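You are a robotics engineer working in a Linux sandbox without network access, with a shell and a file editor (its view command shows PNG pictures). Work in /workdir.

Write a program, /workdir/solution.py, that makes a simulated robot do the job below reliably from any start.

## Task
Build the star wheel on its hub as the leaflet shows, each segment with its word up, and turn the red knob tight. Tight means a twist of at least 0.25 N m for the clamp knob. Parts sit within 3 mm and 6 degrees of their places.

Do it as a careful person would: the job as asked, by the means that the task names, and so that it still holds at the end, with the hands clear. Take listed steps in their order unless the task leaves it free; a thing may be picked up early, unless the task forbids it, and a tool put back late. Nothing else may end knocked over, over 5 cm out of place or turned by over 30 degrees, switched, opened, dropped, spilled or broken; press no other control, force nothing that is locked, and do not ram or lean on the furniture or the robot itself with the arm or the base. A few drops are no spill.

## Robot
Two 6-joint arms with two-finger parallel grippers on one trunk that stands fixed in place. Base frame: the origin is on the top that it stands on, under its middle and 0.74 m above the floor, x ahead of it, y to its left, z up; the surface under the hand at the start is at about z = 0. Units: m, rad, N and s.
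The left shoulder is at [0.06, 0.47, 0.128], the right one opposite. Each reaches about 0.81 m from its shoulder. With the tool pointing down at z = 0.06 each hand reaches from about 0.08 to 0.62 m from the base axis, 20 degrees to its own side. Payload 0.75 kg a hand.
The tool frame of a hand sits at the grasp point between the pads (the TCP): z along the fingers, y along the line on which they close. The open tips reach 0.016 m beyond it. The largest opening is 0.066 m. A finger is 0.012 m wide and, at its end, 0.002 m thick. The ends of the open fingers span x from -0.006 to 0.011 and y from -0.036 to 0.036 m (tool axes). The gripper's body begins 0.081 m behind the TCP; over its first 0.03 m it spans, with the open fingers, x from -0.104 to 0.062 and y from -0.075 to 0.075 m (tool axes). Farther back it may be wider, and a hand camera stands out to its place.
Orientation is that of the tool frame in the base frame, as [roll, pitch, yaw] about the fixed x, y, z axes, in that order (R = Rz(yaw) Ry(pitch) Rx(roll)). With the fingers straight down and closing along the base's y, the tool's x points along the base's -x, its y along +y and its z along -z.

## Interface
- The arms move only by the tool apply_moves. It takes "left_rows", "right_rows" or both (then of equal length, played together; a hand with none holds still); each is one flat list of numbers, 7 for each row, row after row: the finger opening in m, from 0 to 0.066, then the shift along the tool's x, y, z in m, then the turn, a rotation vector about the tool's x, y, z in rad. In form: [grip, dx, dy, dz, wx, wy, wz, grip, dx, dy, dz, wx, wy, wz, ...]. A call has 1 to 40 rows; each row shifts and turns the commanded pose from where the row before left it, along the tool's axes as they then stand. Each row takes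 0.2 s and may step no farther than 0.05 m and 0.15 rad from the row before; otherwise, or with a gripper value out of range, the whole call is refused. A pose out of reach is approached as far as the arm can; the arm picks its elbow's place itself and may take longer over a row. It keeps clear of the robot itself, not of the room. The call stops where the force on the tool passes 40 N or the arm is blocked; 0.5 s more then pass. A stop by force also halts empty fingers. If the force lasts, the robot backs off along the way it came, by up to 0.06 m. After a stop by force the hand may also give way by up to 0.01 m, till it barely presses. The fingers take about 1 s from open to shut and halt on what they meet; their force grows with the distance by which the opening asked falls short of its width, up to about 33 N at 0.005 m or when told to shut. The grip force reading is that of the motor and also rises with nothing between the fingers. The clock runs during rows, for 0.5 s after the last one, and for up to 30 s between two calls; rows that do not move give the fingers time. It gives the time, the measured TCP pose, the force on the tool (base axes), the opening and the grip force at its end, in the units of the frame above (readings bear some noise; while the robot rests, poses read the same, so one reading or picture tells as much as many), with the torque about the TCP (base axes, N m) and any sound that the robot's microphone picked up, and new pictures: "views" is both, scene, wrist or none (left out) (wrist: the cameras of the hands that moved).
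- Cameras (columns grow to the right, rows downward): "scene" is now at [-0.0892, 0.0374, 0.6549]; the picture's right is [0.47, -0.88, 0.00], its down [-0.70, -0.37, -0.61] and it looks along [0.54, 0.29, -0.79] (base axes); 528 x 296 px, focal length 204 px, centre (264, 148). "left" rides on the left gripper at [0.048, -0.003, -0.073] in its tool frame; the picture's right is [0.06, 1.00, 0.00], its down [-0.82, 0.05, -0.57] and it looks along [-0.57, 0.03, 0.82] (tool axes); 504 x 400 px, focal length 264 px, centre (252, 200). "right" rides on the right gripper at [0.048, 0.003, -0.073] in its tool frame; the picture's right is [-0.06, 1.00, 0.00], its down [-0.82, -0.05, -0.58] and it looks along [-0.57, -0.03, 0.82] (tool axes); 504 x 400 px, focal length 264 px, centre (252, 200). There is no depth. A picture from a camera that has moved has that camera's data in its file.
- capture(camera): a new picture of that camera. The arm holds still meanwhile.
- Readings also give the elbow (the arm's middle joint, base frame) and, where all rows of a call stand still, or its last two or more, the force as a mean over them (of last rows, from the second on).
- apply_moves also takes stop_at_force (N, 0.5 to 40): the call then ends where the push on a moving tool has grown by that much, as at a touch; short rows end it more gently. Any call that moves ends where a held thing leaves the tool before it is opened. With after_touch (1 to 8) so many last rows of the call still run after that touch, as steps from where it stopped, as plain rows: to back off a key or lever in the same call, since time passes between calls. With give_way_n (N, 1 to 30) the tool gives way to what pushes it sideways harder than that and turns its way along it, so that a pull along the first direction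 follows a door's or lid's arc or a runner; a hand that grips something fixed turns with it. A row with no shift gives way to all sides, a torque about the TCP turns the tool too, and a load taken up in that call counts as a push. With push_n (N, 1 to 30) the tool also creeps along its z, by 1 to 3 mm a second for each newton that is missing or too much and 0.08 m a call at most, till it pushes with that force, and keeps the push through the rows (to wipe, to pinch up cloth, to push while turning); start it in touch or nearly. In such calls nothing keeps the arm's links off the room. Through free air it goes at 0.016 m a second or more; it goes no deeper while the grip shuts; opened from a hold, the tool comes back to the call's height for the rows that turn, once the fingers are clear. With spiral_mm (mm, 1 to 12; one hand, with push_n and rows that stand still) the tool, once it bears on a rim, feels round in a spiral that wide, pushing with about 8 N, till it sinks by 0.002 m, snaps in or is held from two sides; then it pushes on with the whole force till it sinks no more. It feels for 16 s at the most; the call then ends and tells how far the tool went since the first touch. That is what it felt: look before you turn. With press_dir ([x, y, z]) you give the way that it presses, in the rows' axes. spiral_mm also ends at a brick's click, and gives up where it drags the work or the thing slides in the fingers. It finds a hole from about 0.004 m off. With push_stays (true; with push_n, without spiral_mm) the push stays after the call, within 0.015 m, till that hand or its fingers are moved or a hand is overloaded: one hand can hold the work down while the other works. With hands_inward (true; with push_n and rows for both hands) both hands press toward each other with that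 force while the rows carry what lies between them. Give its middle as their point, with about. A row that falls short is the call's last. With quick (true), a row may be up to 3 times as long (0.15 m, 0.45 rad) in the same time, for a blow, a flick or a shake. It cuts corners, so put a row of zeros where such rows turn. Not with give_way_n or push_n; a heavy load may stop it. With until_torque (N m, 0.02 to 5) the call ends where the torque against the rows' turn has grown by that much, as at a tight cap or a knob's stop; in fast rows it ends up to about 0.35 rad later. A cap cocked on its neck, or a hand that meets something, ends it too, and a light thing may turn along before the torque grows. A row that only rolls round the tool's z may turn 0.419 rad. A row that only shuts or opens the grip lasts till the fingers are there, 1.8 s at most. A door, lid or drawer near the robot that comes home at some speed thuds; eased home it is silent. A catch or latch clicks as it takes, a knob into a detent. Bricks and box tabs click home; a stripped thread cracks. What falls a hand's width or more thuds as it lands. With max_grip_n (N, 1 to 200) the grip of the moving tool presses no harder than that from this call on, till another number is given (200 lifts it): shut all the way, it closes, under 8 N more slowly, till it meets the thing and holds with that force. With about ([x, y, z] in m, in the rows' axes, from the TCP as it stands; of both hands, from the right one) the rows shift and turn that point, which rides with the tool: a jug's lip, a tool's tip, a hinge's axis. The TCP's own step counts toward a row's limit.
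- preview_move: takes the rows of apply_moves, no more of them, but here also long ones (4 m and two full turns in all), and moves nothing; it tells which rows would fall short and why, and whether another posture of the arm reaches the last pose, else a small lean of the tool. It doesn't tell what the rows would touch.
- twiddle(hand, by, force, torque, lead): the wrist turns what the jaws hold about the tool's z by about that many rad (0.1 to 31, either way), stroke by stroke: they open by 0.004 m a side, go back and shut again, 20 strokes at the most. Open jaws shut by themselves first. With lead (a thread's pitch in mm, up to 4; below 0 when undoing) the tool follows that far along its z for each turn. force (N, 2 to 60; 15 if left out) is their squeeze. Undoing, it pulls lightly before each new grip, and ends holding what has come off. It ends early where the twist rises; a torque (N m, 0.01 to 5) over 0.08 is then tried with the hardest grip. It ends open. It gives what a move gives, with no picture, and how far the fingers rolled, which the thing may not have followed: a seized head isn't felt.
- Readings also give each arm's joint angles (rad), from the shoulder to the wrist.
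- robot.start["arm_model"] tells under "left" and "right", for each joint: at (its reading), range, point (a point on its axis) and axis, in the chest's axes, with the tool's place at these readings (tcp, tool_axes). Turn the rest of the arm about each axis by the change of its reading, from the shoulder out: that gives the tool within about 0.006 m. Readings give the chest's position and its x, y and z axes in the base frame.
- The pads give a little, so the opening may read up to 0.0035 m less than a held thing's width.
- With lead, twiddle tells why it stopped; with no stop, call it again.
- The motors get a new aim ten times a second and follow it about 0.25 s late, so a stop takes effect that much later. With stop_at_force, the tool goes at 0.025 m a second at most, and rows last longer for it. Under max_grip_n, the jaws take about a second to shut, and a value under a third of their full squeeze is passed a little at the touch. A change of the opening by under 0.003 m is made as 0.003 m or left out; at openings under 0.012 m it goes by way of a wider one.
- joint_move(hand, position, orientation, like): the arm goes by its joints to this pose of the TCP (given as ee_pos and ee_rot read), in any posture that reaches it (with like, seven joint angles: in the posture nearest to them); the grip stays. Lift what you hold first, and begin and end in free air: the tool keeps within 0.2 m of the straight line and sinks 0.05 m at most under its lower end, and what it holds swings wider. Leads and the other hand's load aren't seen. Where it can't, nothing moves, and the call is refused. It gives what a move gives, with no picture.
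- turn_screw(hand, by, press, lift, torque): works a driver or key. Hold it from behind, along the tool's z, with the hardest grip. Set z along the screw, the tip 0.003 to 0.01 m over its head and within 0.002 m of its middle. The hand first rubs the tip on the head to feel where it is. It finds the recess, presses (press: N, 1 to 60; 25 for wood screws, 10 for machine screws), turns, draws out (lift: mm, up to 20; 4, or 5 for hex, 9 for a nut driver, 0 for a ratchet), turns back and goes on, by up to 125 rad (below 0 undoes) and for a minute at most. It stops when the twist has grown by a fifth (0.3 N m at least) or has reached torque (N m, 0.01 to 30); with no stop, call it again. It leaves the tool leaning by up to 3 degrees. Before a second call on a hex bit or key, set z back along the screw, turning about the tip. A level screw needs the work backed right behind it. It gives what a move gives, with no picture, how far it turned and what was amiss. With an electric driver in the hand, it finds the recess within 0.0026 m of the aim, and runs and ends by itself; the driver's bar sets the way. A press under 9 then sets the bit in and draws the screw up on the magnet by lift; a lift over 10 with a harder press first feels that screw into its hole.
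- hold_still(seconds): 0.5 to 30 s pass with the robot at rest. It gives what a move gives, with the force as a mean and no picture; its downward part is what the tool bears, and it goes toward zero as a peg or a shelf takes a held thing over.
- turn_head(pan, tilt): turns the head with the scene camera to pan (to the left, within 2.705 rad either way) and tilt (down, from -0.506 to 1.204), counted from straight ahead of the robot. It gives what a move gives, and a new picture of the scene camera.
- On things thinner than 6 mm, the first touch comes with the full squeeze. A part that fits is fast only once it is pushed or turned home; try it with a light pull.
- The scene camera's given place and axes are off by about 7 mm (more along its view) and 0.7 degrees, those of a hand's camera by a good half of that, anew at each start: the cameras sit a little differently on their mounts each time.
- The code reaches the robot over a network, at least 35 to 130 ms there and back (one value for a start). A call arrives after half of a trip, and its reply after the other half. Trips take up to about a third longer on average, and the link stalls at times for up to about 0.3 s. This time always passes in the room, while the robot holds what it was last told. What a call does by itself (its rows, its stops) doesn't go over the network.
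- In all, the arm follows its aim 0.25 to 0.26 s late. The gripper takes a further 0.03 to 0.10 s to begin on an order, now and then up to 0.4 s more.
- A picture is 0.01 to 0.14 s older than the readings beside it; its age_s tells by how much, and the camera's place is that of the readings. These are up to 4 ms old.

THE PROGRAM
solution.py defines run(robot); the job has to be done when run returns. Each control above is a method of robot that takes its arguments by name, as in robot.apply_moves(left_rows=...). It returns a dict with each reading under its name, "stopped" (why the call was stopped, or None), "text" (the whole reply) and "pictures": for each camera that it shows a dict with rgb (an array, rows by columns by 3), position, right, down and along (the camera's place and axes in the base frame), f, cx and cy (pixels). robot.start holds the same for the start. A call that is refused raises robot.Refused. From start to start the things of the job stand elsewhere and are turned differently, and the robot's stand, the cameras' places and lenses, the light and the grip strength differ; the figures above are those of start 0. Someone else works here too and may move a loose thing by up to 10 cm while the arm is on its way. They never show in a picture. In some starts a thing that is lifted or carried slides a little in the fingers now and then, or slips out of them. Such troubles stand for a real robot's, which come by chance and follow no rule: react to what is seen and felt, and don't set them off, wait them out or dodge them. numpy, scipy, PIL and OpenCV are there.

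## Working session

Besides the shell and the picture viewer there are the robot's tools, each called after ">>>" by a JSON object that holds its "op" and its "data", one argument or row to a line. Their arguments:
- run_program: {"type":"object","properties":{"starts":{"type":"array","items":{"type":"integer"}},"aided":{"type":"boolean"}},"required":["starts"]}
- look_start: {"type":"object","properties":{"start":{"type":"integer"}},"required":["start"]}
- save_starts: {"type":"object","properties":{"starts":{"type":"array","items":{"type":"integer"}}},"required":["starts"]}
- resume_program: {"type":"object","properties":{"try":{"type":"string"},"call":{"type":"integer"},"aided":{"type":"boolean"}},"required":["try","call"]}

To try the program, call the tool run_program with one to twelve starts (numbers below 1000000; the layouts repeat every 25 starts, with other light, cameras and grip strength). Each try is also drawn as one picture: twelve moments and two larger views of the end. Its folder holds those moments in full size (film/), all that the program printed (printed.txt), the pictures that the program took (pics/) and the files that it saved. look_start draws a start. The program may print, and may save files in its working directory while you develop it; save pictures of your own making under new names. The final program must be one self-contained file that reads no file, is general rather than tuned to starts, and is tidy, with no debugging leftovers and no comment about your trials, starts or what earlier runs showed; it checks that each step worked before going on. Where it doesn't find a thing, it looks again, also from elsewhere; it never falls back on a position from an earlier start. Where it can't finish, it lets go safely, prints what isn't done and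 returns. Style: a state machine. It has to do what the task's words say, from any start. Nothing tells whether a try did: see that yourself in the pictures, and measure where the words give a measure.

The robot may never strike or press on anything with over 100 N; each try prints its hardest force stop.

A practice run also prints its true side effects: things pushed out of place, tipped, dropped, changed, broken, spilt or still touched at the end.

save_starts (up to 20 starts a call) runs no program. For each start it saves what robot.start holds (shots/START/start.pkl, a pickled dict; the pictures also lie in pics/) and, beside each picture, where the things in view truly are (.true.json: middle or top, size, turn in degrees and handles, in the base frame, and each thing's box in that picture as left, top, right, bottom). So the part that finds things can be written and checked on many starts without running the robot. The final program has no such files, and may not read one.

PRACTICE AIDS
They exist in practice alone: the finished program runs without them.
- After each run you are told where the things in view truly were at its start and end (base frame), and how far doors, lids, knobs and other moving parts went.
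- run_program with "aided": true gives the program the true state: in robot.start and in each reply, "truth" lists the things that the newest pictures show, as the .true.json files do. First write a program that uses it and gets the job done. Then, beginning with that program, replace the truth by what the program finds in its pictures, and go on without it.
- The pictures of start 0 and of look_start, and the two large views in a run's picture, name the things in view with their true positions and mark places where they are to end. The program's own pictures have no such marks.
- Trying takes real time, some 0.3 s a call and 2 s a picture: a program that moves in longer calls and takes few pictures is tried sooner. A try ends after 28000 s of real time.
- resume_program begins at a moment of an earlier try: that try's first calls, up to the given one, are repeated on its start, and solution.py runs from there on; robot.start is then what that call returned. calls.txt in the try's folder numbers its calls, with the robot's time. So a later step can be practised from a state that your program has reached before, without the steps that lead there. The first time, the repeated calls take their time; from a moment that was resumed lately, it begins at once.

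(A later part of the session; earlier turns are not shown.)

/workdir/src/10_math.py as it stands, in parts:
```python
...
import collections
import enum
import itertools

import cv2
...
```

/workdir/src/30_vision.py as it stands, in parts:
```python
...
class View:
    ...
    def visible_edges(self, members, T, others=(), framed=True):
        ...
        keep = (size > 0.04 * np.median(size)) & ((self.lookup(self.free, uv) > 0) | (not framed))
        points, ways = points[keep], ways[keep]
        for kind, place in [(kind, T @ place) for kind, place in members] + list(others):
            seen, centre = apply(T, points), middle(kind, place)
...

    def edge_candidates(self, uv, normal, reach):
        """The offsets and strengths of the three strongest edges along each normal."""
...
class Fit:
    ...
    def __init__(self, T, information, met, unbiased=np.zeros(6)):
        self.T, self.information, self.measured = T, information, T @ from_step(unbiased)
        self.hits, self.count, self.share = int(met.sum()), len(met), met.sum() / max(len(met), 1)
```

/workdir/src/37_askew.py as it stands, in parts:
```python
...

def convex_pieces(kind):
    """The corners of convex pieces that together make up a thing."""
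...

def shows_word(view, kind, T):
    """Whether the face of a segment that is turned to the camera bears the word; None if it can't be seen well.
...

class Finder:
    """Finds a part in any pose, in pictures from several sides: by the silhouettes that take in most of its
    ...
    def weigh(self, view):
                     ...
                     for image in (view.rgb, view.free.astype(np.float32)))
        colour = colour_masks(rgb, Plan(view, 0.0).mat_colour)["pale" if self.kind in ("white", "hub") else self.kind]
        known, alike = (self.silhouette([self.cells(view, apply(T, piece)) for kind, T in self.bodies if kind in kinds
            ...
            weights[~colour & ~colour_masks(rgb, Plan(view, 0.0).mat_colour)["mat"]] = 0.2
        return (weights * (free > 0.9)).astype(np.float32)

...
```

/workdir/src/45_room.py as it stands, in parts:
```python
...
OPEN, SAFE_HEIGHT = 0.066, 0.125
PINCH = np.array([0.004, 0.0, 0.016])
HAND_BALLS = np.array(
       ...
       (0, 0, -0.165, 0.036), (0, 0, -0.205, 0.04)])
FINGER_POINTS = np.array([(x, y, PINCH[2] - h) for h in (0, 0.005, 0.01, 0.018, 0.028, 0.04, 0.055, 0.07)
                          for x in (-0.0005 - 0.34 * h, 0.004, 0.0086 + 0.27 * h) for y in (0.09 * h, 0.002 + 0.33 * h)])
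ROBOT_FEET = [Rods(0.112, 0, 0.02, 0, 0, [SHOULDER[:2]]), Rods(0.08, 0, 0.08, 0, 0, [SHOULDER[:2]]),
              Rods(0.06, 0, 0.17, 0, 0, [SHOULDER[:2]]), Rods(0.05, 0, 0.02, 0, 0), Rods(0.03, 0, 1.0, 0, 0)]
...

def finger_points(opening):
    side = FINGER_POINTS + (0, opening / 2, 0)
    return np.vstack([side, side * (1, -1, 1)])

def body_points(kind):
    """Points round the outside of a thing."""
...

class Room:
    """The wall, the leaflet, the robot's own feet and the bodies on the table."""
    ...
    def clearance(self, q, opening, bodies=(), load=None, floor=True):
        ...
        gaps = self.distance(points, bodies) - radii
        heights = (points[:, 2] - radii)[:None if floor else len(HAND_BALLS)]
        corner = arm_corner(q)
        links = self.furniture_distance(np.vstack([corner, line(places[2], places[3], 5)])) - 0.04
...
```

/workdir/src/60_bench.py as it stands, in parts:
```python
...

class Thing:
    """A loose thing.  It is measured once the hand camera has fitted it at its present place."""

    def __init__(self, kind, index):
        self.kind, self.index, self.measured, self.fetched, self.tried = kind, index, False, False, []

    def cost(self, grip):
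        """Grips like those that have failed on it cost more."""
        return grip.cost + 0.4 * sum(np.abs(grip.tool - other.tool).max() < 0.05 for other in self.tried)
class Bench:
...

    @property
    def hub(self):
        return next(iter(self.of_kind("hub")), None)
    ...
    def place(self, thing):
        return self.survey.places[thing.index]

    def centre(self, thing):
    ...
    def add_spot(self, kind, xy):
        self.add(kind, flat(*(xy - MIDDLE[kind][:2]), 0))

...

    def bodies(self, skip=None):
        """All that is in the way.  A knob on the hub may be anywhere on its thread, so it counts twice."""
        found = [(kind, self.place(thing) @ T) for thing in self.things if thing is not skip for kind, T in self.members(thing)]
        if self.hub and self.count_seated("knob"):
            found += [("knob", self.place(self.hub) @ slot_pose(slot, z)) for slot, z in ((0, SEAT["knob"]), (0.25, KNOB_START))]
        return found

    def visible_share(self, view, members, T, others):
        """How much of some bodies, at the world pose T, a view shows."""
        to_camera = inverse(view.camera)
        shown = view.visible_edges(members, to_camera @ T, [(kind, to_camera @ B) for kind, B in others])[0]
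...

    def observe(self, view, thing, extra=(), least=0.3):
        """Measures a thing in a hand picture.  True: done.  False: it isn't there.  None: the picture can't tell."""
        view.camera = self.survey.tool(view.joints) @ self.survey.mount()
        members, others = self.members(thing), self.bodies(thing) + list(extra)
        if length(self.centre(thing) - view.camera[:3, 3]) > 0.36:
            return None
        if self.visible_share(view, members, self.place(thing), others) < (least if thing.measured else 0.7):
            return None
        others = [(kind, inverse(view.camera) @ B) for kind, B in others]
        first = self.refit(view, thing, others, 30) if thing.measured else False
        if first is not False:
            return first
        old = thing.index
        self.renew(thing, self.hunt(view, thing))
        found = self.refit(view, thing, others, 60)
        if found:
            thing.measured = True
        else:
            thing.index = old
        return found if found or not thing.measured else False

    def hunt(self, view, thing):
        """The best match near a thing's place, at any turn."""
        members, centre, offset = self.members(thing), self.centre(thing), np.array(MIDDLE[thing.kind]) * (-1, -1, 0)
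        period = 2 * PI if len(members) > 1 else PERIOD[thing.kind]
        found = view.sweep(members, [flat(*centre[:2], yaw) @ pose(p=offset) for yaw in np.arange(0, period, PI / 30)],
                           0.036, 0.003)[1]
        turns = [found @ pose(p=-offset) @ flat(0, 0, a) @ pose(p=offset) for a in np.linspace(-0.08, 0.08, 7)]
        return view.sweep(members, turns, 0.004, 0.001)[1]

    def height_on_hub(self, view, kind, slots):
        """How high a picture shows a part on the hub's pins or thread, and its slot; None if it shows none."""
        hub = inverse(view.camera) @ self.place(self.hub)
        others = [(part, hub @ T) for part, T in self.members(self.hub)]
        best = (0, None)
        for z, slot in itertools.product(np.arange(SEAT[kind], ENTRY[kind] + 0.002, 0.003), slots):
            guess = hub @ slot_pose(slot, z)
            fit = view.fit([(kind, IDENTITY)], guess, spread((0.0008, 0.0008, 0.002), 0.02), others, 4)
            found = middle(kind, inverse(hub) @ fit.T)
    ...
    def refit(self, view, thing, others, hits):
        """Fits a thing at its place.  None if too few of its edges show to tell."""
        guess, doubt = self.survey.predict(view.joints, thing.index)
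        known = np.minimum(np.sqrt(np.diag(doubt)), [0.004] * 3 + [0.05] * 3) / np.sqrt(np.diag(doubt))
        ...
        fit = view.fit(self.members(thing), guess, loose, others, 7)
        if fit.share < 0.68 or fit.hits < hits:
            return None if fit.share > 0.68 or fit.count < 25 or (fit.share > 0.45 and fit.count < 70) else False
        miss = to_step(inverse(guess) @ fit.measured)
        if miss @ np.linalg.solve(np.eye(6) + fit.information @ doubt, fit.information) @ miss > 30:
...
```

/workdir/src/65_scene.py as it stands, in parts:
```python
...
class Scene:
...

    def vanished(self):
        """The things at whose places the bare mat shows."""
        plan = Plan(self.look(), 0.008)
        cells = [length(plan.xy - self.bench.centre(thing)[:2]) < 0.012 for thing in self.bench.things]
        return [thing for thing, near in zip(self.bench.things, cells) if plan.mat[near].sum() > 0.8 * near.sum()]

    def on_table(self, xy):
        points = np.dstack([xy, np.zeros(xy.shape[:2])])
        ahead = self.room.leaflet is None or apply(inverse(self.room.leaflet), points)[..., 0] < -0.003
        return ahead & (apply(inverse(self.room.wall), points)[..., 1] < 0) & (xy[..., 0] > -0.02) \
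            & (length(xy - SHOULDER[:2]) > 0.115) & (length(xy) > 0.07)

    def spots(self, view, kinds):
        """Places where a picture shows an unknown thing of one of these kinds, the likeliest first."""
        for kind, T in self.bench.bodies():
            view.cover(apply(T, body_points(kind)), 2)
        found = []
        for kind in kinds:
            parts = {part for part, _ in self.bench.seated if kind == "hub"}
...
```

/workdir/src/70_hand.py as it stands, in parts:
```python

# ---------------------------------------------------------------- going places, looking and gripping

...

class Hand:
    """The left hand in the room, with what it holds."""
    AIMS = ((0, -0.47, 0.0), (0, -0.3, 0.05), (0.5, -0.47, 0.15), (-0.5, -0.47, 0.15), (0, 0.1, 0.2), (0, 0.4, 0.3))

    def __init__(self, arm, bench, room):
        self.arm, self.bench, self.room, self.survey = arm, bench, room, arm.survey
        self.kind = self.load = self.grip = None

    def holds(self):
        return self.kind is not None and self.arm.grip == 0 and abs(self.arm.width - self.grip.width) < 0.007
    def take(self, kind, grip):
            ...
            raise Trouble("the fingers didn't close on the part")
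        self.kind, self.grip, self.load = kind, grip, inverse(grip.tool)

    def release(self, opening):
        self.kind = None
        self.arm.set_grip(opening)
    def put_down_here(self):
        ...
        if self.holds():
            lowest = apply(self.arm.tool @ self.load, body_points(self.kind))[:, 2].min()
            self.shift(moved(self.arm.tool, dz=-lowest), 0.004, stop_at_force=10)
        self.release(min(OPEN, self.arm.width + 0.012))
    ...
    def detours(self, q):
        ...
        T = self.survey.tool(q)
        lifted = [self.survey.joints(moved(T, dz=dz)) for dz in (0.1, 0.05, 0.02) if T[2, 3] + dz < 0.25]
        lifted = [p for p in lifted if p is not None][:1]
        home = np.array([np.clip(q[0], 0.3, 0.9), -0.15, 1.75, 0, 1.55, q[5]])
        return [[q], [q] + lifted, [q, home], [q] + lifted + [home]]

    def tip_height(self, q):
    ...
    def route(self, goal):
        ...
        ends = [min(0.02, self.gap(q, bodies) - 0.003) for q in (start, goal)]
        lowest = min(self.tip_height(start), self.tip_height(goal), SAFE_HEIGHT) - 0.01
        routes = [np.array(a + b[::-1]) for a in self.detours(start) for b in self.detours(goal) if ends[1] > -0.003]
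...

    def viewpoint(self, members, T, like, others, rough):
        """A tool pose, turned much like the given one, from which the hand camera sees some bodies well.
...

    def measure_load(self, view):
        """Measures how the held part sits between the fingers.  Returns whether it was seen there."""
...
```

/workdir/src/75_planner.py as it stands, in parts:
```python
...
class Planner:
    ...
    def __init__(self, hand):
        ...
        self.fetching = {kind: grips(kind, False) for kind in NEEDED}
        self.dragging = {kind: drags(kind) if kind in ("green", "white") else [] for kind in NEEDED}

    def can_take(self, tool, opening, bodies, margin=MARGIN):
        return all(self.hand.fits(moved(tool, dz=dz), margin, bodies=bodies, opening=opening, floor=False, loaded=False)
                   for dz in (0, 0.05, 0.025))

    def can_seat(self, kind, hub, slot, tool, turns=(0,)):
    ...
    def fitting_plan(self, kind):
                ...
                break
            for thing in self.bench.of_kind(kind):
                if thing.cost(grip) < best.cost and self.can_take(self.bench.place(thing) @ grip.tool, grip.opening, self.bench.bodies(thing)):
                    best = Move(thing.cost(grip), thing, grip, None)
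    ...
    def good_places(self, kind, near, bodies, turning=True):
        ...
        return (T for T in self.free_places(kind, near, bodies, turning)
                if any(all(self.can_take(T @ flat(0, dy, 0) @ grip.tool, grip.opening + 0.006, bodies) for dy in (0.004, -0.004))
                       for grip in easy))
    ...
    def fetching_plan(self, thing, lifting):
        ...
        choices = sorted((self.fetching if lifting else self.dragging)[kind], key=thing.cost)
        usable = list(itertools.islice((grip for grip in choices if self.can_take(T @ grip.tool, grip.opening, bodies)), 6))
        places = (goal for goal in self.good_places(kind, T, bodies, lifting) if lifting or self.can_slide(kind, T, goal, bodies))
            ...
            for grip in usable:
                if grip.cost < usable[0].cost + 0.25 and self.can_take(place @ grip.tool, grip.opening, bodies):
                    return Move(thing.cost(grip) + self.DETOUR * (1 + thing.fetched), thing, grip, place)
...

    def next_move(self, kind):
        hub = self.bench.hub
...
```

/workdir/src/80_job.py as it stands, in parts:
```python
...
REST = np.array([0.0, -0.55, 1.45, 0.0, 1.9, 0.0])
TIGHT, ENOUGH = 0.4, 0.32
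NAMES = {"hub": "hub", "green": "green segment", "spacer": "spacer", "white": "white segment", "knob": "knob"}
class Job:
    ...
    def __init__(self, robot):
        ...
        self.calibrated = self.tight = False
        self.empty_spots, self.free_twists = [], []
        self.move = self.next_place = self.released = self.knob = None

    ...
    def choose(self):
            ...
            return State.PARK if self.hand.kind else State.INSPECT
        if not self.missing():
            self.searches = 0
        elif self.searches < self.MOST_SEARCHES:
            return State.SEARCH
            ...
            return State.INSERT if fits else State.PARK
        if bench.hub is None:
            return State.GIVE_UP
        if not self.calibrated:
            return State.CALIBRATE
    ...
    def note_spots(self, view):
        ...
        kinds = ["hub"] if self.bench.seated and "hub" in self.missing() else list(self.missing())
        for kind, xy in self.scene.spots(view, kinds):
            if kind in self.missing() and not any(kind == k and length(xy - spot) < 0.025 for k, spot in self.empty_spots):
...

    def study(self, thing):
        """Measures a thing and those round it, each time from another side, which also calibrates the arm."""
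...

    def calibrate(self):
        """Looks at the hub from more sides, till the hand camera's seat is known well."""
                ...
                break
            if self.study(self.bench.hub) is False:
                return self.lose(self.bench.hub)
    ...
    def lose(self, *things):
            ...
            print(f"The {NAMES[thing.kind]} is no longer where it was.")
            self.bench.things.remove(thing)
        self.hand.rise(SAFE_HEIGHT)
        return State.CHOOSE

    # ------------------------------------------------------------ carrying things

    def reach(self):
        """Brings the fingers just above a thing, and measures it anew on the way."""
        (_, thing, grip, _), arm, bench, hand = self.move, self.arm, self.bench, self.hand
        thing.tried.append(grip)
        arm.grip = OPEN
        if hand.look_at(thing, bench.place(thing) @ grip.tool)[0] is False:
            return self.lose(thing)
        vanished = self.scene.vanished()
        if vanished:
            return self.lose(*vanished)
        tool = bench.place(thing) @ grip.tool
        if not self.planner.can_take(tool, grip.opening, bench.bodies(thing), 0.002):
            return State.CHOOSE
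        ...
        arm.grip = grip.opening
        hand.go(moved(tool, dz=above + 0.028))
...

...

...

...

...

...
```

```bash
cd /workdir && cat > /tmp/e.py <<'EOF'
exec(open('/workdir/tools/ed.py').read())
# ---- vision
between('30_vision.py','        points, ways = points[keep], ways[keep]\n        for kind, place in [(kind, T @ place)','    def edge_candidates','''        keep[keep] = self.in_sight(apply(T, points[keep]), [(kind, T @ place) for kind, place in members] + list(others))
        return points[keep], ways[keep]

    @staticmethod
    def in_sight(points, bodies):
        """Which points, in the camera's frame, none of the bodies hides."""
        shown = np.ones(len(points), bool)
        for kind, place in bodies:
            if np.any(length(np.cross(points[shown], middle(kind, place))) < EXTENT[kind] * length(points[shown])):
                local, eye = apply(inverse(place), points[shown]), inverse(place)[:3, 3]
                shown[shown] = ~np.any([solid.hides(local, eye) for solid in SOLIDS[kind]], 0)
        return shown

''')
sub('30_vision.py','''        self.hits, self.count, self.share = int(met.sum()), len(met), met.sum() / max(len(met), 1)
''','''        self.hits, self.count, self.share = int(met.sum()), len(met), met.sum() / max(len(met), 1)

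    def verdict(self, hits, share=0.68):
        """Whether the bodies are there; None if too few of their edges show to tell."""
        if self.share >= share:
            return self.hits >= hits or None
        return None if self.count < 25 or (self.share > 0.45 and self.count < 70) else False
''')
between('37_askew.py','def shows_word(','class Finder','''def shows_word(view, kind, T, others):
    """Whether the face of a segment that is turned to the camera bears the word; None if it can't be seen well.
    The poses are in the camera's frame."""
    eye = inverse(T)[:3, 3] - (WORD_RADIUS, 0, 0.007)
    rows = WORD_RADIUS + np.array([-0.008, -0.007, -0.0015, 0, 0.0015, 0.007, 0.008])
    points = apply(T, np.array([[(x, y, SOLIDS[kind][0].z1 * (eye[2] > 0)) for y in np.linspace(-0.009, 0.009, 25)] for x in rows]))
    uv = view.project(points)
    if abs(eye[2]) < 0.5 * length(eye) or not view.lookup(view.free, uv).all() or not view.in_sight(points.reshape(-1, 3), others).all():
        return None
    red = np.log(cv2.remap(view.rgb[..., 0], uv.astype(np.float32), None, cv2.INTER_LINEAR) + 8).mean(1)
    ink = (red[2:5].mean() - np.array([red[:2].mean(), red[5:].mean()])) / INK[kind]
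    print("    word", kind, round(length(eye), 2), ink)
    return True if ink.min() > 1 else False if abs(ink.mean()) < 0.55 and length(eye) < 0.19 else None


''')
sub('37_askew.py','def convex_pieces(kind):','INK = {"green": 0.3, "white": -0.03}\n\n\ndef convex_pieces(kind):')
between('37_askew.py','        colour = colour_masks(rgb, Plan','        return (weights * (free','''        masks = colour_masks(rgb, Plan(view, 0.0).mat_colour)
        bodies = [(kind, T) for kind, T in self.bodies if (inverse(view.camera) @ T)[2, 3] > 0.1]
        known, alike = (self.silhouette([self.cells(view, apply(T, piece)) for kind, T in bodies if kind in kinds
                                         for piece in convex_pieces(kind)], shape)
                        for kinds in (SOLIDS, ("white", "hub", "knob") if self.kind == "white" else (self.kind,)))
        weights = np.where(known, -0.6, -1.0)
        if self.kind == "knob":
            weights[~masks["mat"] & (known == 0)] = 0.3
        colour = masks["pale" if self.kind in ("white", "hub") else self.kind]
        weights[colour] = np.where(cv2.dilate(alike, np.ones((3, 3))), 0.1, 1.0)[colour]
''')

# ---- bench
between('60_bench.py','class Thing:','    def cost(','''class Thing:
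    """A loose thing.  It is measured once the hand camera has fitted it at its present place.
    While it stands upright on the table, the survey keeps that place; otherwise askew is its pose."""

    def __init__(self, kind, index):
        self.kind, self.index, self.askew, self.measured, self.fetched, self.tried = kind, index, None, False, False, []

''')
sub('60_bench.py','''        return self.survey.places[thing.index]
''','''        return self.survey.places[thing.index] if thing.askew is None else thing.askew

    def set_place(self, thing, T):
        """Takes note of a pose that may or may not be upright on the table."""
        if thing.kind == "spacer" and T[2, 2] < 0:
            T = flipped(thing.kind, T)
        upright = T[2, 2] > np.cos(0.06) and (middle(thing.kind, T) - MIDDLE[thing.kind])[2] < 0.003
        thing.askew, thing.measured = None if upright else T, True
        if upright:
            self.renew(thing, flat(*T[:2, 3], heading(T[:, 0])))

    def slot_of(self, thing):
        """The free slot of the hub whose pins or thread a thing is on, if any."""
        T = inverse(self.place(self.hub)) @ self.place(thing)
        if thing.kind != self.next_kind() or T[2, 2] < 0.96 or not 0.015 < T[2, 3] < ENTRY[thing.kind]:
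            return None
        return next((slot for slot in self.free_slots(thing.kind)
                     if length((middle(thing.kind, T) - middle(thing.kind, slot_pose(slot, 0)))[:2]) < 0.004), None)
''')
between('60_bench.py','    def bodies(self, skip=None):','    def visible_share','''    def bodies(self, skip=None):
        found = [(kind, self.place(thing) @ T) for thing in self.things if thing is not skip for kind, T in self.members(thing)]
        return found if skip is self.hub and skip else found + self.knob_bodies()

    def knob_bodies(self):
        """A knob on the hub may be anywhere on its thread, so it is taken to be at both ends."""
        ends = ((0, SEAT["knob"]), (0.25, KNOB_START)) if self.hub and self.count_seated("knob") else ()
        return [("knob", self.place(self.hub) @ slot_pose(slot, z)) for slot, z in ends]

''')
between('60_bench.py','    def observe(self','    def hunt(self','''    def observe(self, view, thing, extra=(), least=0.3):
        """Measures a thing in a hand picture.  True: done.  False: it isn't there.  None: the picture can't tell."""
        view.camera = self.survey.tool(view.joints) @ self.survey.mount()
        members, others = self.members(thing), self.bodies(thing) + list(extra)
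        if length(self.centre(thing) - view.camera[:3, 3]) > 0.36:
            return None
        if self.visible_share(view, members, self.place(thing), others) < (least if thing.measured else 0.7):
            return None
        others = [(kind, inverse(view.camera) @ B) for kind, B in others + self.knob_bodies() * (thing is self.hub)]
        found = self.find_upright(view, thing, others) if thing.askew is None else self.refit_askew(view, thing, others)
        if found and thing.kind in SEGMENTS:
            T = inverse(view.camera) @ self.place(thing)
            if shows_word(view, thing.kind, T, others) is bool(inverse(T)[2, 3] < 0):
                self.set_place(thing, flipped(thing.kind, self.place(thing)))
        return found

    def find_upright(self, view, thing, others):
        first = self.refit(view, thing, others, 30) if thing.measured else False
        if first is not False:
            return first
        old = thing.index
        self.renew(thing, self.hunt(view, thing))
        found = self.refit(view, thing, others, 60)
        if found:
            thing.measured = True
        else:
            thing.index = old
        return found if found or not thing.measured else False

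    def refit_askew(self, view, thing, others):
        fit = view.fit(self.members(thing), inverse(view.camera) @ thing.askew, loose_spread(thing.kind, 0.002, 0.03), others, 7)
        print("    askew", thing.kind, fit.hits, fit.count, to_step(inverse(thing.askew) @ view.camera @ fit.T))
        found = fit.verdict(30, 0.58)
        if found:
            self.set_place(thing, view.camera @ fit.T)
        return found

''')
sub('60_bench.py','''        """Fits a thing at its place.  None if too few of its edges show to tell."""
''','')
sub('60_bench.py','''        if fit.share < 0.68 or fit.hits < hits:
            return None if fit.share > 0.68 or fit.count < 25 or (fit.share > 0.45 and fit.count < 70) else False
''','''        if not fit.verdict(hits):
            return fit.verdict(hits)
''')

# ---- scene
between('65_scene.py','    def vanished(self):','    def on_table','''    def vanished(self):
        """The things at whose places the bare mat shows."""
        view = self.look()
        plan, eye = Plan(view, 0.0), view.camera[:3, 3]
        rays = [self.bench.centre(thing) - eye for thing in self.bench.things]
        cells = [length(plan.xy - (eye - ray * eye[2] / ray[2])[:2]) < 0.012 for ray in rays]
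        return [thing for thing, near in zip(self.bench.things, cells) if plan.mat[near].sum() > 0.8 * near.sum()]

    def strange_places(self, carried):
        """Points of the table at which the picture shows neither the mat nor a measured thing."""
        view, bench = self.look(), self.bench
        for kind, T in [(kind, bench.place(thing) @ T) for thing in bench.things if thing.measured
                        for kind, T in bench.members(thing)] + carried:
            view.cover(apply(T, body_points(kind)), 3)
        plan = Plan(view, 0.0)
        return plan.xy[plan.opened(plan.valid & ~plan.mat, 5) > 0]

''')
sub('65_scene.py','''    def spots(self, view, kinds):
        """Places where a picture shows an unknown thing of one of these kinds, the likeliest first."""
        for kind, T in self.bench.bodies():
            view.cover(apply(T, body_points(kind)), 2)
        found = []
''','''    def spots(self, view, kinds, suspects):
        """Places where a picture shows an unknown thing of one of these kinds, the likeliest first.
        Places where one is suspected rank among them."""
        for kind, T in self.bench.bodies():
            view.cover(apply(T, body_points(kind)), 2)
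        found = [(0.3, kind, xy) for kind, xy in suspects]
''')

# ---- room
sub('45_room.py','''        heights = (points[:, 2] - radii)[:None if floor else len(HAND_BALLS)]
''','''        heights = points[:, 2] - radii
        heights[:len(HAND_BALLS)] -= OTHER_SIDE_HEIGHT * (points[:len(HAND_BALLS), 1] < OTHER_SIDE)
        heights = heights[:None if floor else len(HAND_BALLS)]
''')
sub('45_room.py','''PINCH = np''','''OTHER_SIDE, OTHER_SIDE_HEIGHT = -0.08, 0.04
PINCH = np''')
sub('45_room.py','''FINGER_POINTS = np.array([(x, y, PINCH[2] - h) for h in (0, 0.005, 0.01, 0.018, 0.028, 0.04, 0.055, 0.07)
                          for x in (-0.0005 - 0.34 * h, 0.004, 0.0086 + 0.27 * h) for y in (0.09 * h, 0.002 + 0.33 * h)])
''','''FINGER_POINTS, FINE_FINGER_POINTS = (
    np.array([(x, y, PINCH[2] - h) for h in heights for x in (-0.0005 - 0.34 * h, 0.004, 0.0086 + 0.27 * h)
              for y in (0.09 * h, 0.002 + 0.33 * h)])
    for heights in ((0, 0.005, 0.01, 0.018, 0.028, 0.04, 0.055, 0.07), np.arange(0, 0.07, 0.0025)))
''')
sub('45_room.py','''def finger_points(opening):
    side = FINGER_POINTS + (0, opening / 2, 0)''','''def finger_points(opening, points=FINGER_POINTS):
    side = points + (0, opening / 2, 0)''')
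sub('45_room.py','''class Room:''','''def heights_of(kind, T):
    return apply(T, body_points(kind))[:, 2]


class Room:''')
sub('45_room.py','def body_points(kind):','@functools.lru_cache(None)\ndef body_points(kind):')
sub('37_askew.py','def convex_pieces(kind):','@functools.lru_cache(None)\ndef convex_pieces(kind):')
sub('10_math.py','import enum\n','import enum\nimport functools\n')
EOF
python3 /tmp/e.py && cat > src/68_grips.py <<'EOF'


# ---------------------------------------------------------------- ways to grip

TOOTH_RADIUS = 0.0608
TOOTH = {"green": (0.033, 0.05), "white": (0.05, OPEN)}
WING = {"green": 0.016, "white": 0.024}


class Grip:
    """A way to take a thing: the tool's pose and its way out in the thing's frame, and the jaws' opening
    on the thing and before."""

    def __init__(self, tool, width, opening, cost, away=UP):
        self.tool, self.width, self.opening, self.cost, self.away = tool, width, opening, cost, away

    def on(self, T, back=0.0):
        """The tool's pose on a thing that has the pose T, or so far back from there."""
        return T @ pose(p=back * self.away) @ self.tool


def body_distance(kind, points):
    return min(solid.distance(points).min() for solid in SOLIDS[kind])


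def wing_middle(kind, side, z):
    return rot_z(side * PI / 3) @ (TOOTH_RADIUS, -side * (0.001 + WING[kind] / 2), z)


def grips(kind, for_fitting):
    """The grips on an upright thing, the best first.  Those for fitting leave room for the rest of the wheel."""
    if kind == "spacer":
        pinches = [((0.0325, 0, 0.018), a, 0.027, 0.042, 0) for a in (PI / 2, -PI / 2)]
    elif kind == "knob":
        pinches = [(np.r_[polar(-PINCH[0], a), 0.023], a, 0.038, 0.056, 0) for a in (np.arange(6) + 0.5) * PI / 3]
    elif kind == "hub":
        pinches = [((0, 0, z), a, width, 0.028, cost) for a in np.arange(12) * PI / 6
                   for z, width, cost in ((0.058, 0.016, 0), (0.08, 0.01, 0.8))]
    else:
        pinches = [((TOOTH_RADIUS, 0, z), a, *TOOTH[kind], cost + 0.3 * (a == 0))
                   for a in (PI, 0) for z, cost in ((0.004, 0), (0.007, 0.5))[:1 if for_fitting else 2]]
        pinches += [(wing_middle(kind, side, z), side * PI / 3 + a, WING[kind], WING[kind] + 0.016, cost)
                    for side in (1, -1) for a in (0, PI) for z, cost in ((0.004, 0.3), (0.007, 0.7)) if not for_fitting]
    pitches = (0, 10, -10, 20, -20) + (() if for_fitting else (30, -30, 40, -40, 50, -50))
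    found = []
    for (point, yaw, width, opening, cost), pitch, roll in itertools.product(pinches, np.radians(pitches), (0, 0.1, -0.1, 0.2, -0.2)):
        tool = hand_pose(point, yaw, pitch, roll)
        tool = moved(tool, dz=max(0.0035 - apply(tool, finger_points(opening))[:, 2].min(), 0))
        top = THREAD_TOP if kind == "hub" else SOLIDS[kind][-1].z1
        bite = top - max(apply(tool, PINCH + (0, side * width / 2, 0))[2] for side in (1, -1))
        tool = moved(tool, *(tool[:2, 2] * min(bite, 0.007) * (kind in SEGMENTS)))
        if body_distance(kind, apply(tool, finger_points(opening))) > 0.0025 and bite > 0.0035:
            found.append(Grip(tool, width, opening, cost + abs(pitch) + 4 * abs(roll)))
    return sorted(found, key=lambda grip: grip.cost)


def drags(kind):
    """Ways to set both fingertips on a flat part, to slide it over the mat.  They have no width."""
    found = []
    for yaw, pitch in itertools.product(np.arange(16) * PI / 8, np.radians((0, 20, -20, 35, -35, 50, -50))):
        tool = hand_pose((0.045, 0, SOLIDS[kind][0].z1 + 0.0045 * abs(np.sin(pitch))), yaw, pitch)
        found.append(Grip(tool, None, 0.02, 0.4 + 0.3 * abs(pitch)))
    return found


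def opposite_faces(kind):
    """Where the fingers can close on a thing: the point between them, their line, width, opening and cost."""
    x, y, z = np.eye(3)
    around = [rot_z(a) @ x for a in np.arange(18) * PI / 18]
    if kind == "spacer":
        return [((0.0325, 0, 0.014), x, 0.027, 0.044, 0), ((0.0342, 0, 0.014), y, 0.0608, OPEN, 0.1), ((0.033, 0, 0.014), z, 0.028, 0.046, 0)]
    if kind == "knob":
        return [((0, 0, height), line, width, OPEN, cost) for line in around for height, width, cost in ((0.0285, 0.04, 0), (0.0024, 0.0578, 0.2))]
    if kind == "hub":
        return [((0, 0, 0.06), line, 0.016, 0.03, 0) for line in around]
    half = SOLIDS[kind][0].z1 / 2
    return [((TOOTH_RADIUS, 0, half), y, *TOOTH[kind], 0)] \
        + [(wing_middle(kind, side, half), rot_z(side * PI / 3) @ y, WING[kind], WING[kind] + 0.016, 0.3) for side in (1, -1)] \
        + [((*xy, half), z, 2 * half, 0.03, 0.2) for xy in ((0.058, 0), (0.024, 0), (0.034, 0.04), (0.034, -0.04))]


def disorder(kind, T):
    """How far a thing is from upright.  A part counts as farther if its long side isn't level."""
    tilt = np.arccos(np.clip(abs(T[2, 2]) if kind == "spacer" else T[2, 2], -1, 1))
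    return tilt + 0.6 * abs(T[2, 1]) * (kind not in ("knob", "hub"))


def above_table(tool, opening):
    return (apply(tool, HAND_BALLS[:, :3])[:, 2] - HAND_BALLS[:, 3]).min() > 0.008 and apply(tool, finger_points(opening))[:, 2].min() > 0.0015


def over(kind, load, tool, xy):
    """Shifts the tool so that the part it holds touches the table, with its middle over a point."""
    return moved(tool, *(xy - middle(kind, tool @ load)[:2]), -heights_of(kind, tool @ load).min())


def leans(kind, load, opening):
    """The leans of the tool in which it can set a part down, and how far each leaves that from upright."""
    tools = [(pitch, over(kind, load, hand_pose((0, 0, 0), 0, pitch), np.zeros(2))) for pitch in np.radians(np.arange(-70, 71, 5))]
    return sorted((disorder(kind, tool @ load), pitch) for pitch, tool in tools if above_table(tool, opening))


def askew_grips(kind, T):
    """The grips on a thing in any pose.  Those cost least in which it can be set down most nearly upright."""
    up, found = T[2, :3], []
    for (contact, y, width, opening, cost), sign in itertools.product(opposite_faces(kind), (1, -1)):
        y, slope = sign * y, abs(y @ up)
        if slope > (0.15 if kind == "knob" else 0.62):
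            continue
        away = (up - (y @ up) * y) / np.sqrt(1 - slope ** 2)
        for pitch in np.radians(np.arange(-60, 61, 10)):
            R = np.column_stack([np.cross(away, y), y, -away]) @ rot_y(pitch)
            for depth in (0.008, 0.004, 0.0):
                tool = pose(R, contact - R @ (PINCH - (0, 0, depth)))
                way_in = apply(tool, finger_points(opening, FINE_FINGER_POINTS)) + np.arange(0, 0.05, 0.004)[:, None, None] * away
                squeeze = body_distance(kind, apply(tool, finger_points(width, FINE_FINGER_POINTS)))
                if above_table(T @ tool, opening) and -0.003 < squeeze < 0.002 and body_distance(kind, way_in) > 0.002:
                    left = min(leans(kind, inverse(tool), opening), default=(PI, 0))[0]
                    found.append(Grip(tool, width - 2 * squeeze, opening, cost + left + 0.3 * abs(pitch) + slope + 30 * (0.008 - depth), away))
                    break
    return sorted(found, key=lambda grip: grip.cost)
EOF
cat > /tmp/e.py <<'EOF'
exec(open('/workdir/tools/ed.py').read())
between('70_hand.py','# ---------------------------------------------------------------- going places','class Hand:','''# ---------------------------------------------------------------- going places, looking and holding

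''')
sub('70_hand.py','''        self.kind = self.load = self.grip = None
''','''        self.kind = self.load = self.grip = None
        self.headroom = 0.0
''')
sub('70_hand.py','''    """The left hand in the room, with what it holds."""
    AIMS = ((0, -0.47, 0.0), (0, -0.3, 0.05), (0.5, -0.47, 0.15), (-0.5, -0.47, 0.15), (0, 0.1, 0.2), (0, 0.4, 0.3))
''','''    """The left hand in the room, with what it holds.  Looking for a fallen part, it stays above headroom."""
    AIMS = ((0, -0.47, 0.0), (0, -0.3, 0.05), (0.5, -0.47, 0.15), (-0.5, -0.47, 0.15), (0, 0.1, 0.2), (0, 0.4, 0.3))
''')
sub('70_hand.py','''        self.kind, self.grip, self.load = kind, grip, inverse(grip.tool)
''','''        self.kind, self.grip, self.load = kind, grip, inverse(grip.tool)
        if kind == "spacer" and self.load[2, 2] > 0:
            self.load = flipped(kind, self.load)
''')
sub('70_hand.py','''            lowest = apply(self.arm.tool @ self.load, body_points(self.kind))[:, 2].min()
            self.shift(moved(self.arm.tool, dz=-lowest), 0.004, stop_at_force=10)''','''            self.shift(moved(self.arm.tool, dz=-heights_of(self.kind, self.arm.tool @ self.load).min()), 0.004, stop_at_force=10)''')
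sub('70_hand.py','''        lifted = [self.survey.joints(moved(T, dz=dz)) for dz in (0.1, 0.05, 0.02) if T[2, 3] + dz < 0.25]
        lifted = [p for p in lifted if p is not None][:1]
        home = np.array([np.clip(q[0], 0.3, 0.9), -0.15, 1.75, 0, 1.55, q[5]])
        return [[q], [q] + lifted, [q, home], [q] + lifted + [home]]
''','''        lifted = [self.survey.joints(moved(T, dz=dz)) for dz in (0.1, 0.05, 0.02) if T[2, 3] + dz < 0.25]
        lifted = [p for p in lifted if p is not None][:2]
        home = np.array([np.clip(q[0], 0.3, 0.9), -0.15, 1.75, 0, 1.55, q[5]])
        return [[q], [q, home], [q] + lifted[:1] + [home]] + [[q, p] for p in lifted]
''')
sub('70_hand.py','self.tip_height(goal), SAFE_HEIGHT) - 0.01','self.tip_height(goal), max(SAFE_HEIGHT, self.headroom)) - 0.01')
between('70_hand.py','    def viewpoint(','    def measure_load','''    def viewpoint(self, thing, like, aims, also):
        """A tool pose, turned much like the given one, from which the hand camera sees a thing well, and also some
        bodies that are given in its frame.  If its place is known only roughly, it leaves room round it."""
        view, mount, bench = View(self.arm.robot.start["pictures"]["left"]), self.survey.mount(), self.bench
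        self.arm.mask_fingers(view)
        T, others, members = bench.place(thing), bench.bodies(thing), bench.members(thing)
        kind, place = (also + members)[0] if also and also[0][0] == "knob" else members[0]
        target, nearest = middle(kind, T @ place), 0.11 + 0.055 * (not thing.measured) + EXTENT[kind]
        choices = sorted(itertools.product((0, 0.4, -0.4, 0.9, -0.9, 1.6, -1.6, 2.4, -2.4), (0, 0.25, -0.25, 0.5, -0.5, -0.8),
                                           (0, 0.035, 0.07, 0.11), aims),
                         key=lambda c: 0.5 * abs(c[0]) + abs(c[1]) + 4 * c[2] + c[3][2])
        best = (np.inf, None)
        for turn, pitch, farther, (u, v, cost) in choices:
            cost += 0.5 * abs(turn) + abs(pitch) + 4 * farther
            if cost > best[0] - 0.1:
                break
            R = rot_z(turn) @ like[:3, :3] @ rot_y(pitch)
            sight = mount[:3, :3] @ (u, v, 1) / length((u, v, 1))
            tool = pose(R, target - R @ (mount[:3, 3] + sight * (nearest + farther)))
            if apply(tool, PINCH)[2] > self.headroom and self.fits(tool, 0.022):
                view.camera = tool @ mount
                cost += sum(3 * (1 - bench.visible_share(view, group, T, others + self.carried(tool))) for group in (members, also) if group)
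                best = min(best, (cost, tool), key=lambda choice: choice[0])
        if best[1] is None:
            raise Trouble("no place to look from")
        return best[1]

    def look_at(self, thing, like, aims=AIMS, also=()):
        """Goes to look at a thing, and measures it.  Returns whether it was found, and the picture."""
        self.go(self.viewpoint(thing, like, aims, list(also)))
        view = self.arm.look()
        return self.bench.observe(view, thing, self.carried(self.arm.tool)), view

''')
sub('70_hand.py','kind, place = (also + members)[0] if also and also[0][0] == "knob" else members[0]','kind, place = next((body for body in also if body[0] == "knob"), members[0])')

# ---- planner
sub('75_planner.py','drags(kind) if kind in ("green", "white") else []','drags(kind) if kind in SEGMENTS else []')
sub('75_planner.py','''    def can_take(self, tool, opening, bodies, margin=MARGIN):
        return all(self.hand.fits(moved(tool, dz=dz), margin, bodies=bodies, opening=opening, floor=False, loaded=False)
                   for dz in (0, 0.05, 0.025))
''','''    def can_take(self, T, grip, bodies, margin=MARGIN, wider=0.0):
        return all(self.hand.fits(grip.on(T, back), margin, bodies=bodies, opening=grip.opening + wider, floor=False, loaded=False)
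                   for back in (0, 0.05, 0.025))
''')
sub('75_planner.py','''            for thing in self.bench.of_kind(kind):
                if thing.cost(grip) < best.cost and self.can_take(self.bench.place(thing) @ grip.tool, grip.opening, self.bench.bodies(thing)):''','''            for thing in self.bench.upright(kind):
                if thing.cost(grip) < best.cost and self.can_take(self.bench.place(thing), grip, self.bench.in_the_way(thing)):''')
sub('75_planner.py','self.can_take(T @ flat(0, dy, 0) @ grip.tool, grip.opening + 0.006, bodies)','self.can_take(T @ flat(0, dy, 0), grip, bodies, wider=0.006)')
sub('75_planner.py','if self.can_take(T @ grip.tool, grip.opening, bodies)), 6))','if self.can_take(T, grip, self.bench.in_the_way(thing))), 6))')
sub('75_planner.py','self.can_take(place @ grip.tool, grip.opening, bodies):','self.can_take(place, grip, bodies):')
between('75_planner.py','    def next_move(',None,'''    def righting_plan(self, thing):
        """The best way to pick up a thing that lies askew."""
        T, bodies = thing.askew, self.bench.bodies(thing)
        grip = next((grip for grip in sorted(askew_grips(thing.kind, T), key=thing.cost) if self.can_take(T, grip, bodies, 0.003)), None)
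        near = flat(*self.bench.centre(thing)[:2], heading(T[:, 1]) - PI / 2) @ pose(p=np.array(MIDDLE[thing.kind]) * (-1, -1, 0))
        return NO_MOVE if grip is None else Move(thing.cost(grip), thing, grip, near)

    def next_move(self, kind):
        bench = self.bench
        for thing in sorted((thing for thing in bench.things if thing.askew is not None), key=lambda thing: -bench.centre(thing)[2]):
            move = self.righting_plan(thing)
            if move.thing or thing is bench.hub:
                return move
        move = NO_MOVE if self.hub_serves(bench.place(bench.hub)) else self.fetching_plan(bench.hub, True)
        if move.cost < 3:
            return move
        move = self.fitting_plan(kind)
        others = [self.fetching_plan(thing, lifting) for thing in bench.upright(kind) for lifting in (True, False)
                  if move.cost > self.DETOUR + 0.05]
        return min([move] + others, key=lambda move: move.cost)

    def upright_set_downs(self, near):
        """The held thing's and the tool's poses for setting it down upright: at good places, then at any."""
        hand, bodies = self.hand, self.bench.bodies()
        holds = [Grip(tool, None, hand.grip.opening, 0) for tool in (inverse(hand.load), hand.grip.tool)
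                 if above_table(moved(tool, dz=0.003), hand.grip.opening) and abs(tool[2, 1]) < 0.25]
        if holds:
            good = itertools.islice(self.good_places(hand.kind, near, bodies), 150) if self.bench.hub or hand.kind == "hub" else ()
            places = itertools.chain(good, itertools.islice(self.free_places(hand.kind, near, bodies), 1000))
            yield from ((T, hold.on(T)) for T in places for hold in holds if self.can_take(T, hold, bodies))

    def leaning_set_downs(self, near):
        """The same for setting it down as upright as may be, with room for it to topple.  The hand leans
        sideways to the arm, where it can also lean the other way to take the thing again."""
        hand, bodies = self.hand, self.bench.bodies()
        spots = np.array([SHOULDER[:2] + polar(r, a) for r in np.arange(0.24, 0.47, 0.02) for a in np.arange(-1.4, 0.2, 0.05)])
        room = self.room.distance(at_height(spots, 0.008), bodies)
        merit = np.minimum(room, EXTENT[hand.kind] + 0.04) - 0.05 * length(spots - near[:2, 3])
        spots = [spots[k] for k in np.argsort(-merit) if room[k] > 0.04 and spots[k, 1] > 0.02][:60]
        for (_, pitch), turn, xy in itertools.product(leans(hand.kind, hand.load, OPEN), (PI / 2, -PI / 2, 1.0, -1.0, 2.1, -2.1), spots):
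            tool = over(hand.kind, hand.load, hand_pose((0, 0, 0), heading(xy - SHOULDER[:2]) + turn, pitch), xy)
            if self.can_take(IDENTITY, Grip(tool, None, OPEN, 0), bodies, 0.007) \\
                    and self.room.distance(apply(tool @ hand.load, body_points(hand.kind)), bodies).min() > 0.015:
                yield tool @ hand.load, tool

    def place_for_load(self, near, strange):
        """Where to put down what the hand holds, away from some strange points, and the tool's pose there."""
        kind = self.hand.kind
        for T, tool in itertools.chain(self.upright_set_downs(near), self.leaning_set_downs(near)):
            points = apply(T, body_points(kind))[:, :2]
            close = strange[length(strange - middle(kind, T)[:2]) < EXTENT[kind] + 0.01]
            if not len(close) or length(close[:, None] - points).min() > 0.01:
                return T, tool
        raise Trouble("no place to put the part down")
''')
sub('60_bench.py','''    @property
    def hub(self):''','''    def upright(self, kind):
        return [thing for thing in self.of_kind(kind) if thing.askew is None]

    @property
    def hub(self):''')
sub('60_bench.py','''    def knob_bodies(self):''','''    def in_the_way(self, thing):
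        """What the fingers have to keep clear of to take a thing."""
        return self.bodies(thing) + [(kind, self.place(thing) @ T) for kind, T in self.members(thing)[1:]] + self.knob_bodies()

    def knob_bodies(self):''')

# ---- job
sub('80_job.py','self.empty_spots, self.free_twists = [], []','self.empty_spots, self.suspects, self.free_twists = [], [], []')
sub('80_job.py','self.move = self.next_place = self.released = self.knob = None','self.move = self.next_place = self.origin = self.released = self.knob = None')
sub('80_job.py','''        if not self.missing():
            self.searches = 0
''','''        if not self.missing():
            self.searches, self.hand.headroom, self.suspects, self.empty_spots = 0, 0.0, [], []
''')
sub('80_job.py','''        if bench.hub is None:
            return State.GIVE_UP
        if not self.calibrated:''','''        self.hand.headroom = 0.0
        if bench.hub is None:
            return State.GIVE_UP
        if not self.calibrated:''')
sub('80_job.py','self.scene.spots(view, kinds):','self.scene.spots(view, kinds, self.suspects):')
between('80_job.py','    def study(self, thing):','    def calibrate','''    def study(self, thing, slanting=False):
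        """Measures a thing and those round it, each time from another side, which also calibrates the arm."""
        self.views += 1
        yaw = heading(self.bench.centre(thing) - SHOULDER) + (-1, 0, 1)[self.views % 3] * (1.9 if slanting else 1.3)
        like = hand_pose((0, 0, 0), yaw, 0.25 * (self.views % 2) * (not slanting))
        found, view = self.hand.look_at(thing, like, Hand.AIMS[4:5] if slanting else Hand.AIMS if thing.measured else Hand.AIMS[1::3])
        for other in self.bench.things:
            if other is not thing:
                self.bench.observe(view, other, self.hand.carried(self.arm.tool))
        return found, view

    def inspect(self):
        """Measures a thing that is known only roughly, upright or not, or forgets it if it isn't there."""
        bench = self.bench
        thing = min((thing for thing in bench.things if not thing.measured),
                    key=lambda thing: (thing.kind != "green", -bench.centre(thing)[1]))
        xy, views = bench.centre(thing)[:2], []
        try:
            while not thing.measured and len(views) < 5:
                views.append(self.study(thing, slanting=len(views) >= 2)[1])
            if not thing.measured and len(bench.members(thing)) == 1:
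                for view in views:
                    view.camera = self.survey.tool(view.joints) @ self.survey.mount()
                T = Finder(thing.kind, views[1:], bench.bodies(thing)).locate(xy)
                if T is not None:
                    bench.set_place(thing, T)
        finally:
            if not thing.measured or bench.is_double(thing):
                bench.things.remove(thing)
                self.empty_spots.append((thing.kind, xy))
        if thing in bench.things and bench.hub and bench.slot_of(thing) is not None:
            self.released = (thing.kind, bench.slot_of(thing))
            bench.things.remove(thing)
        return State.CHOOSE

''')
sub('80_job.py','if self.study(self.bench.hub) is False:','if self.study(self.bench.hub)[0] is False:')
sub('80_job.py','''            self.bench.things.remove(thing)
        self.hand.rise(SAFE_HEIGHT)
        return State.CHOOSE
''','''            self.suspects.append((thing.kind, self.bench.centre(thing)[:2]))
            self.bench.things.remove(thing)
        self.hand.rise(SAFE_HEIGHT)
        return State.CHOOSE

    def suspect_fall(self, kind, xy):
        """A part may lie anywhere round a point now, also on top of the hub."""
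        self.suspects += [(kind, xy)] + [(kind, self.bench.centre(hub)[:2]) for hub in self.bench.of_kind("hub")]
        self.hand.headroom = FALLEN_HEIGHT
''')
sub('80_job.py','TIGHT, ENOUGH','FALLEN_HEIGHT = 0.155\nTIGHT, ENOUGH')
between('80_job.py','    def reach(self):','    def drag(self):','''    def reach(self):
        """Brings the fingers just above a thing, and measures it anew on the way."""
        (_, thing, grip, _), arm, bench, hand = self.move, self.arm, self.bench, self.hand
        thing.tried.append(grip)
        arm.grip, planned = OPEN, bench.place(thing)
        if hand.look_at(thing, grip.on(planned))[0] is False:
            return self.lose(thing)
        vanished = self.scene.vanished()
        if vanished:
            return self.lose(*vanished)
        T = bench.place(thing)
        if abs(T[2, 2] - planned[2, 2]) > 0.1 or not self.planner.can_take(T, grip, bench.in_the_way(thing), 0.002):
            return State.CHOOSE
        above = min(heights_of(thing.kind, T).max() - apply(grip.on(T), finger_points(grip.opening))[:, 2].min(), 0.04)
        arm.grip = grip.opening
        hand.go(grip.on(T, above + 0.028))
        hand.shift(grip.on(T, above + 0.006), 0.008)
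        if bench.observe(arm.look(), thing, least=0.1) is False:
            return self.lose(thing)
        if length(to_step(inverse(grip.on(T)) @ grip.on(bench.place(thing))) / (1, 1, 1, 50, 50, 50)) > 0.005:
            hand.rise(SAFE_HEIGHT)
            return State.CHOOSE
        arm.settle(grip.on(bench.place(thing), above + 0.004), within=0.001)
        return State.GRASP if grip.width else State.DRAG

    def grasp(self):
        (_, thing, grip, place), arm, hand = self.move, self.arm, self.hand
        tool = grip.on(self.bench.place(thing))
        if hand.shift(tool, 0.004, stop_at_force=15):
            raise Trouble("the fingers met something on their way down")
        arm.settle(tool, within=0.0012, tries=3)
        hand.take(thing.kind, grip)
        self.next_place, self.origin = place, self.bench.place(thing) if thing.askew is None else place
        self.bench.things.remove(thing)
        lifted = [moved(arm.tool, dz=dz) for dz in (0.045, 0.07, 0.095)]
        if hand.shift(next((T for T in lifted if hand.fits(T, 0.007)), lifted[0]), 0.01):
            raise Trouble("lifting was stopped")
        hand.check_load(arm.look())
        return State.CHOOSE

''')
sub('80_job.py','hand.shift(self.bench.place(thing) @ grip.tool, 0.002, stop_at_force=10)','hand.shift(grip.on(self.bench.place(thing)), 0.002, stop_at_force=10)')
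sub('80_job.py','hand.shift(place @ grip.tool, 0.008, bearing=8)','hand.shift(grip.on(place), 0.008, bearing=8)')
between('80_job.py','    def park(self):','    # ------------------------------------------------------------ putting parts','''    def park(self):
        """Puts down what the hand holds, where it can be taken better.  If it can't be set down upright, it is
        set down leaning that way, and looked at again."""
        hand, kind = self.hand, self.hand.kind
        near = self.origin if self.next_place is None else self.next_place
        place, tool = self.planner.place_for_load(near, self.scene.strange_places(hand.carried(self.arm.tool)))
        upright, xy = disorder(kind, place) < 0.02, middle(kind, place)[:2]
        hand.go(moved(tool, dz=0.04))
        hand.check_load(self.arm.look())
        tool = over(kind, hand.load, tool, xy)
        hand.shift(moved(tool, dz=0.006), 0.008, stop_at_force=12)
        hand.shift(tool, 0.003, stop_at_force=8)
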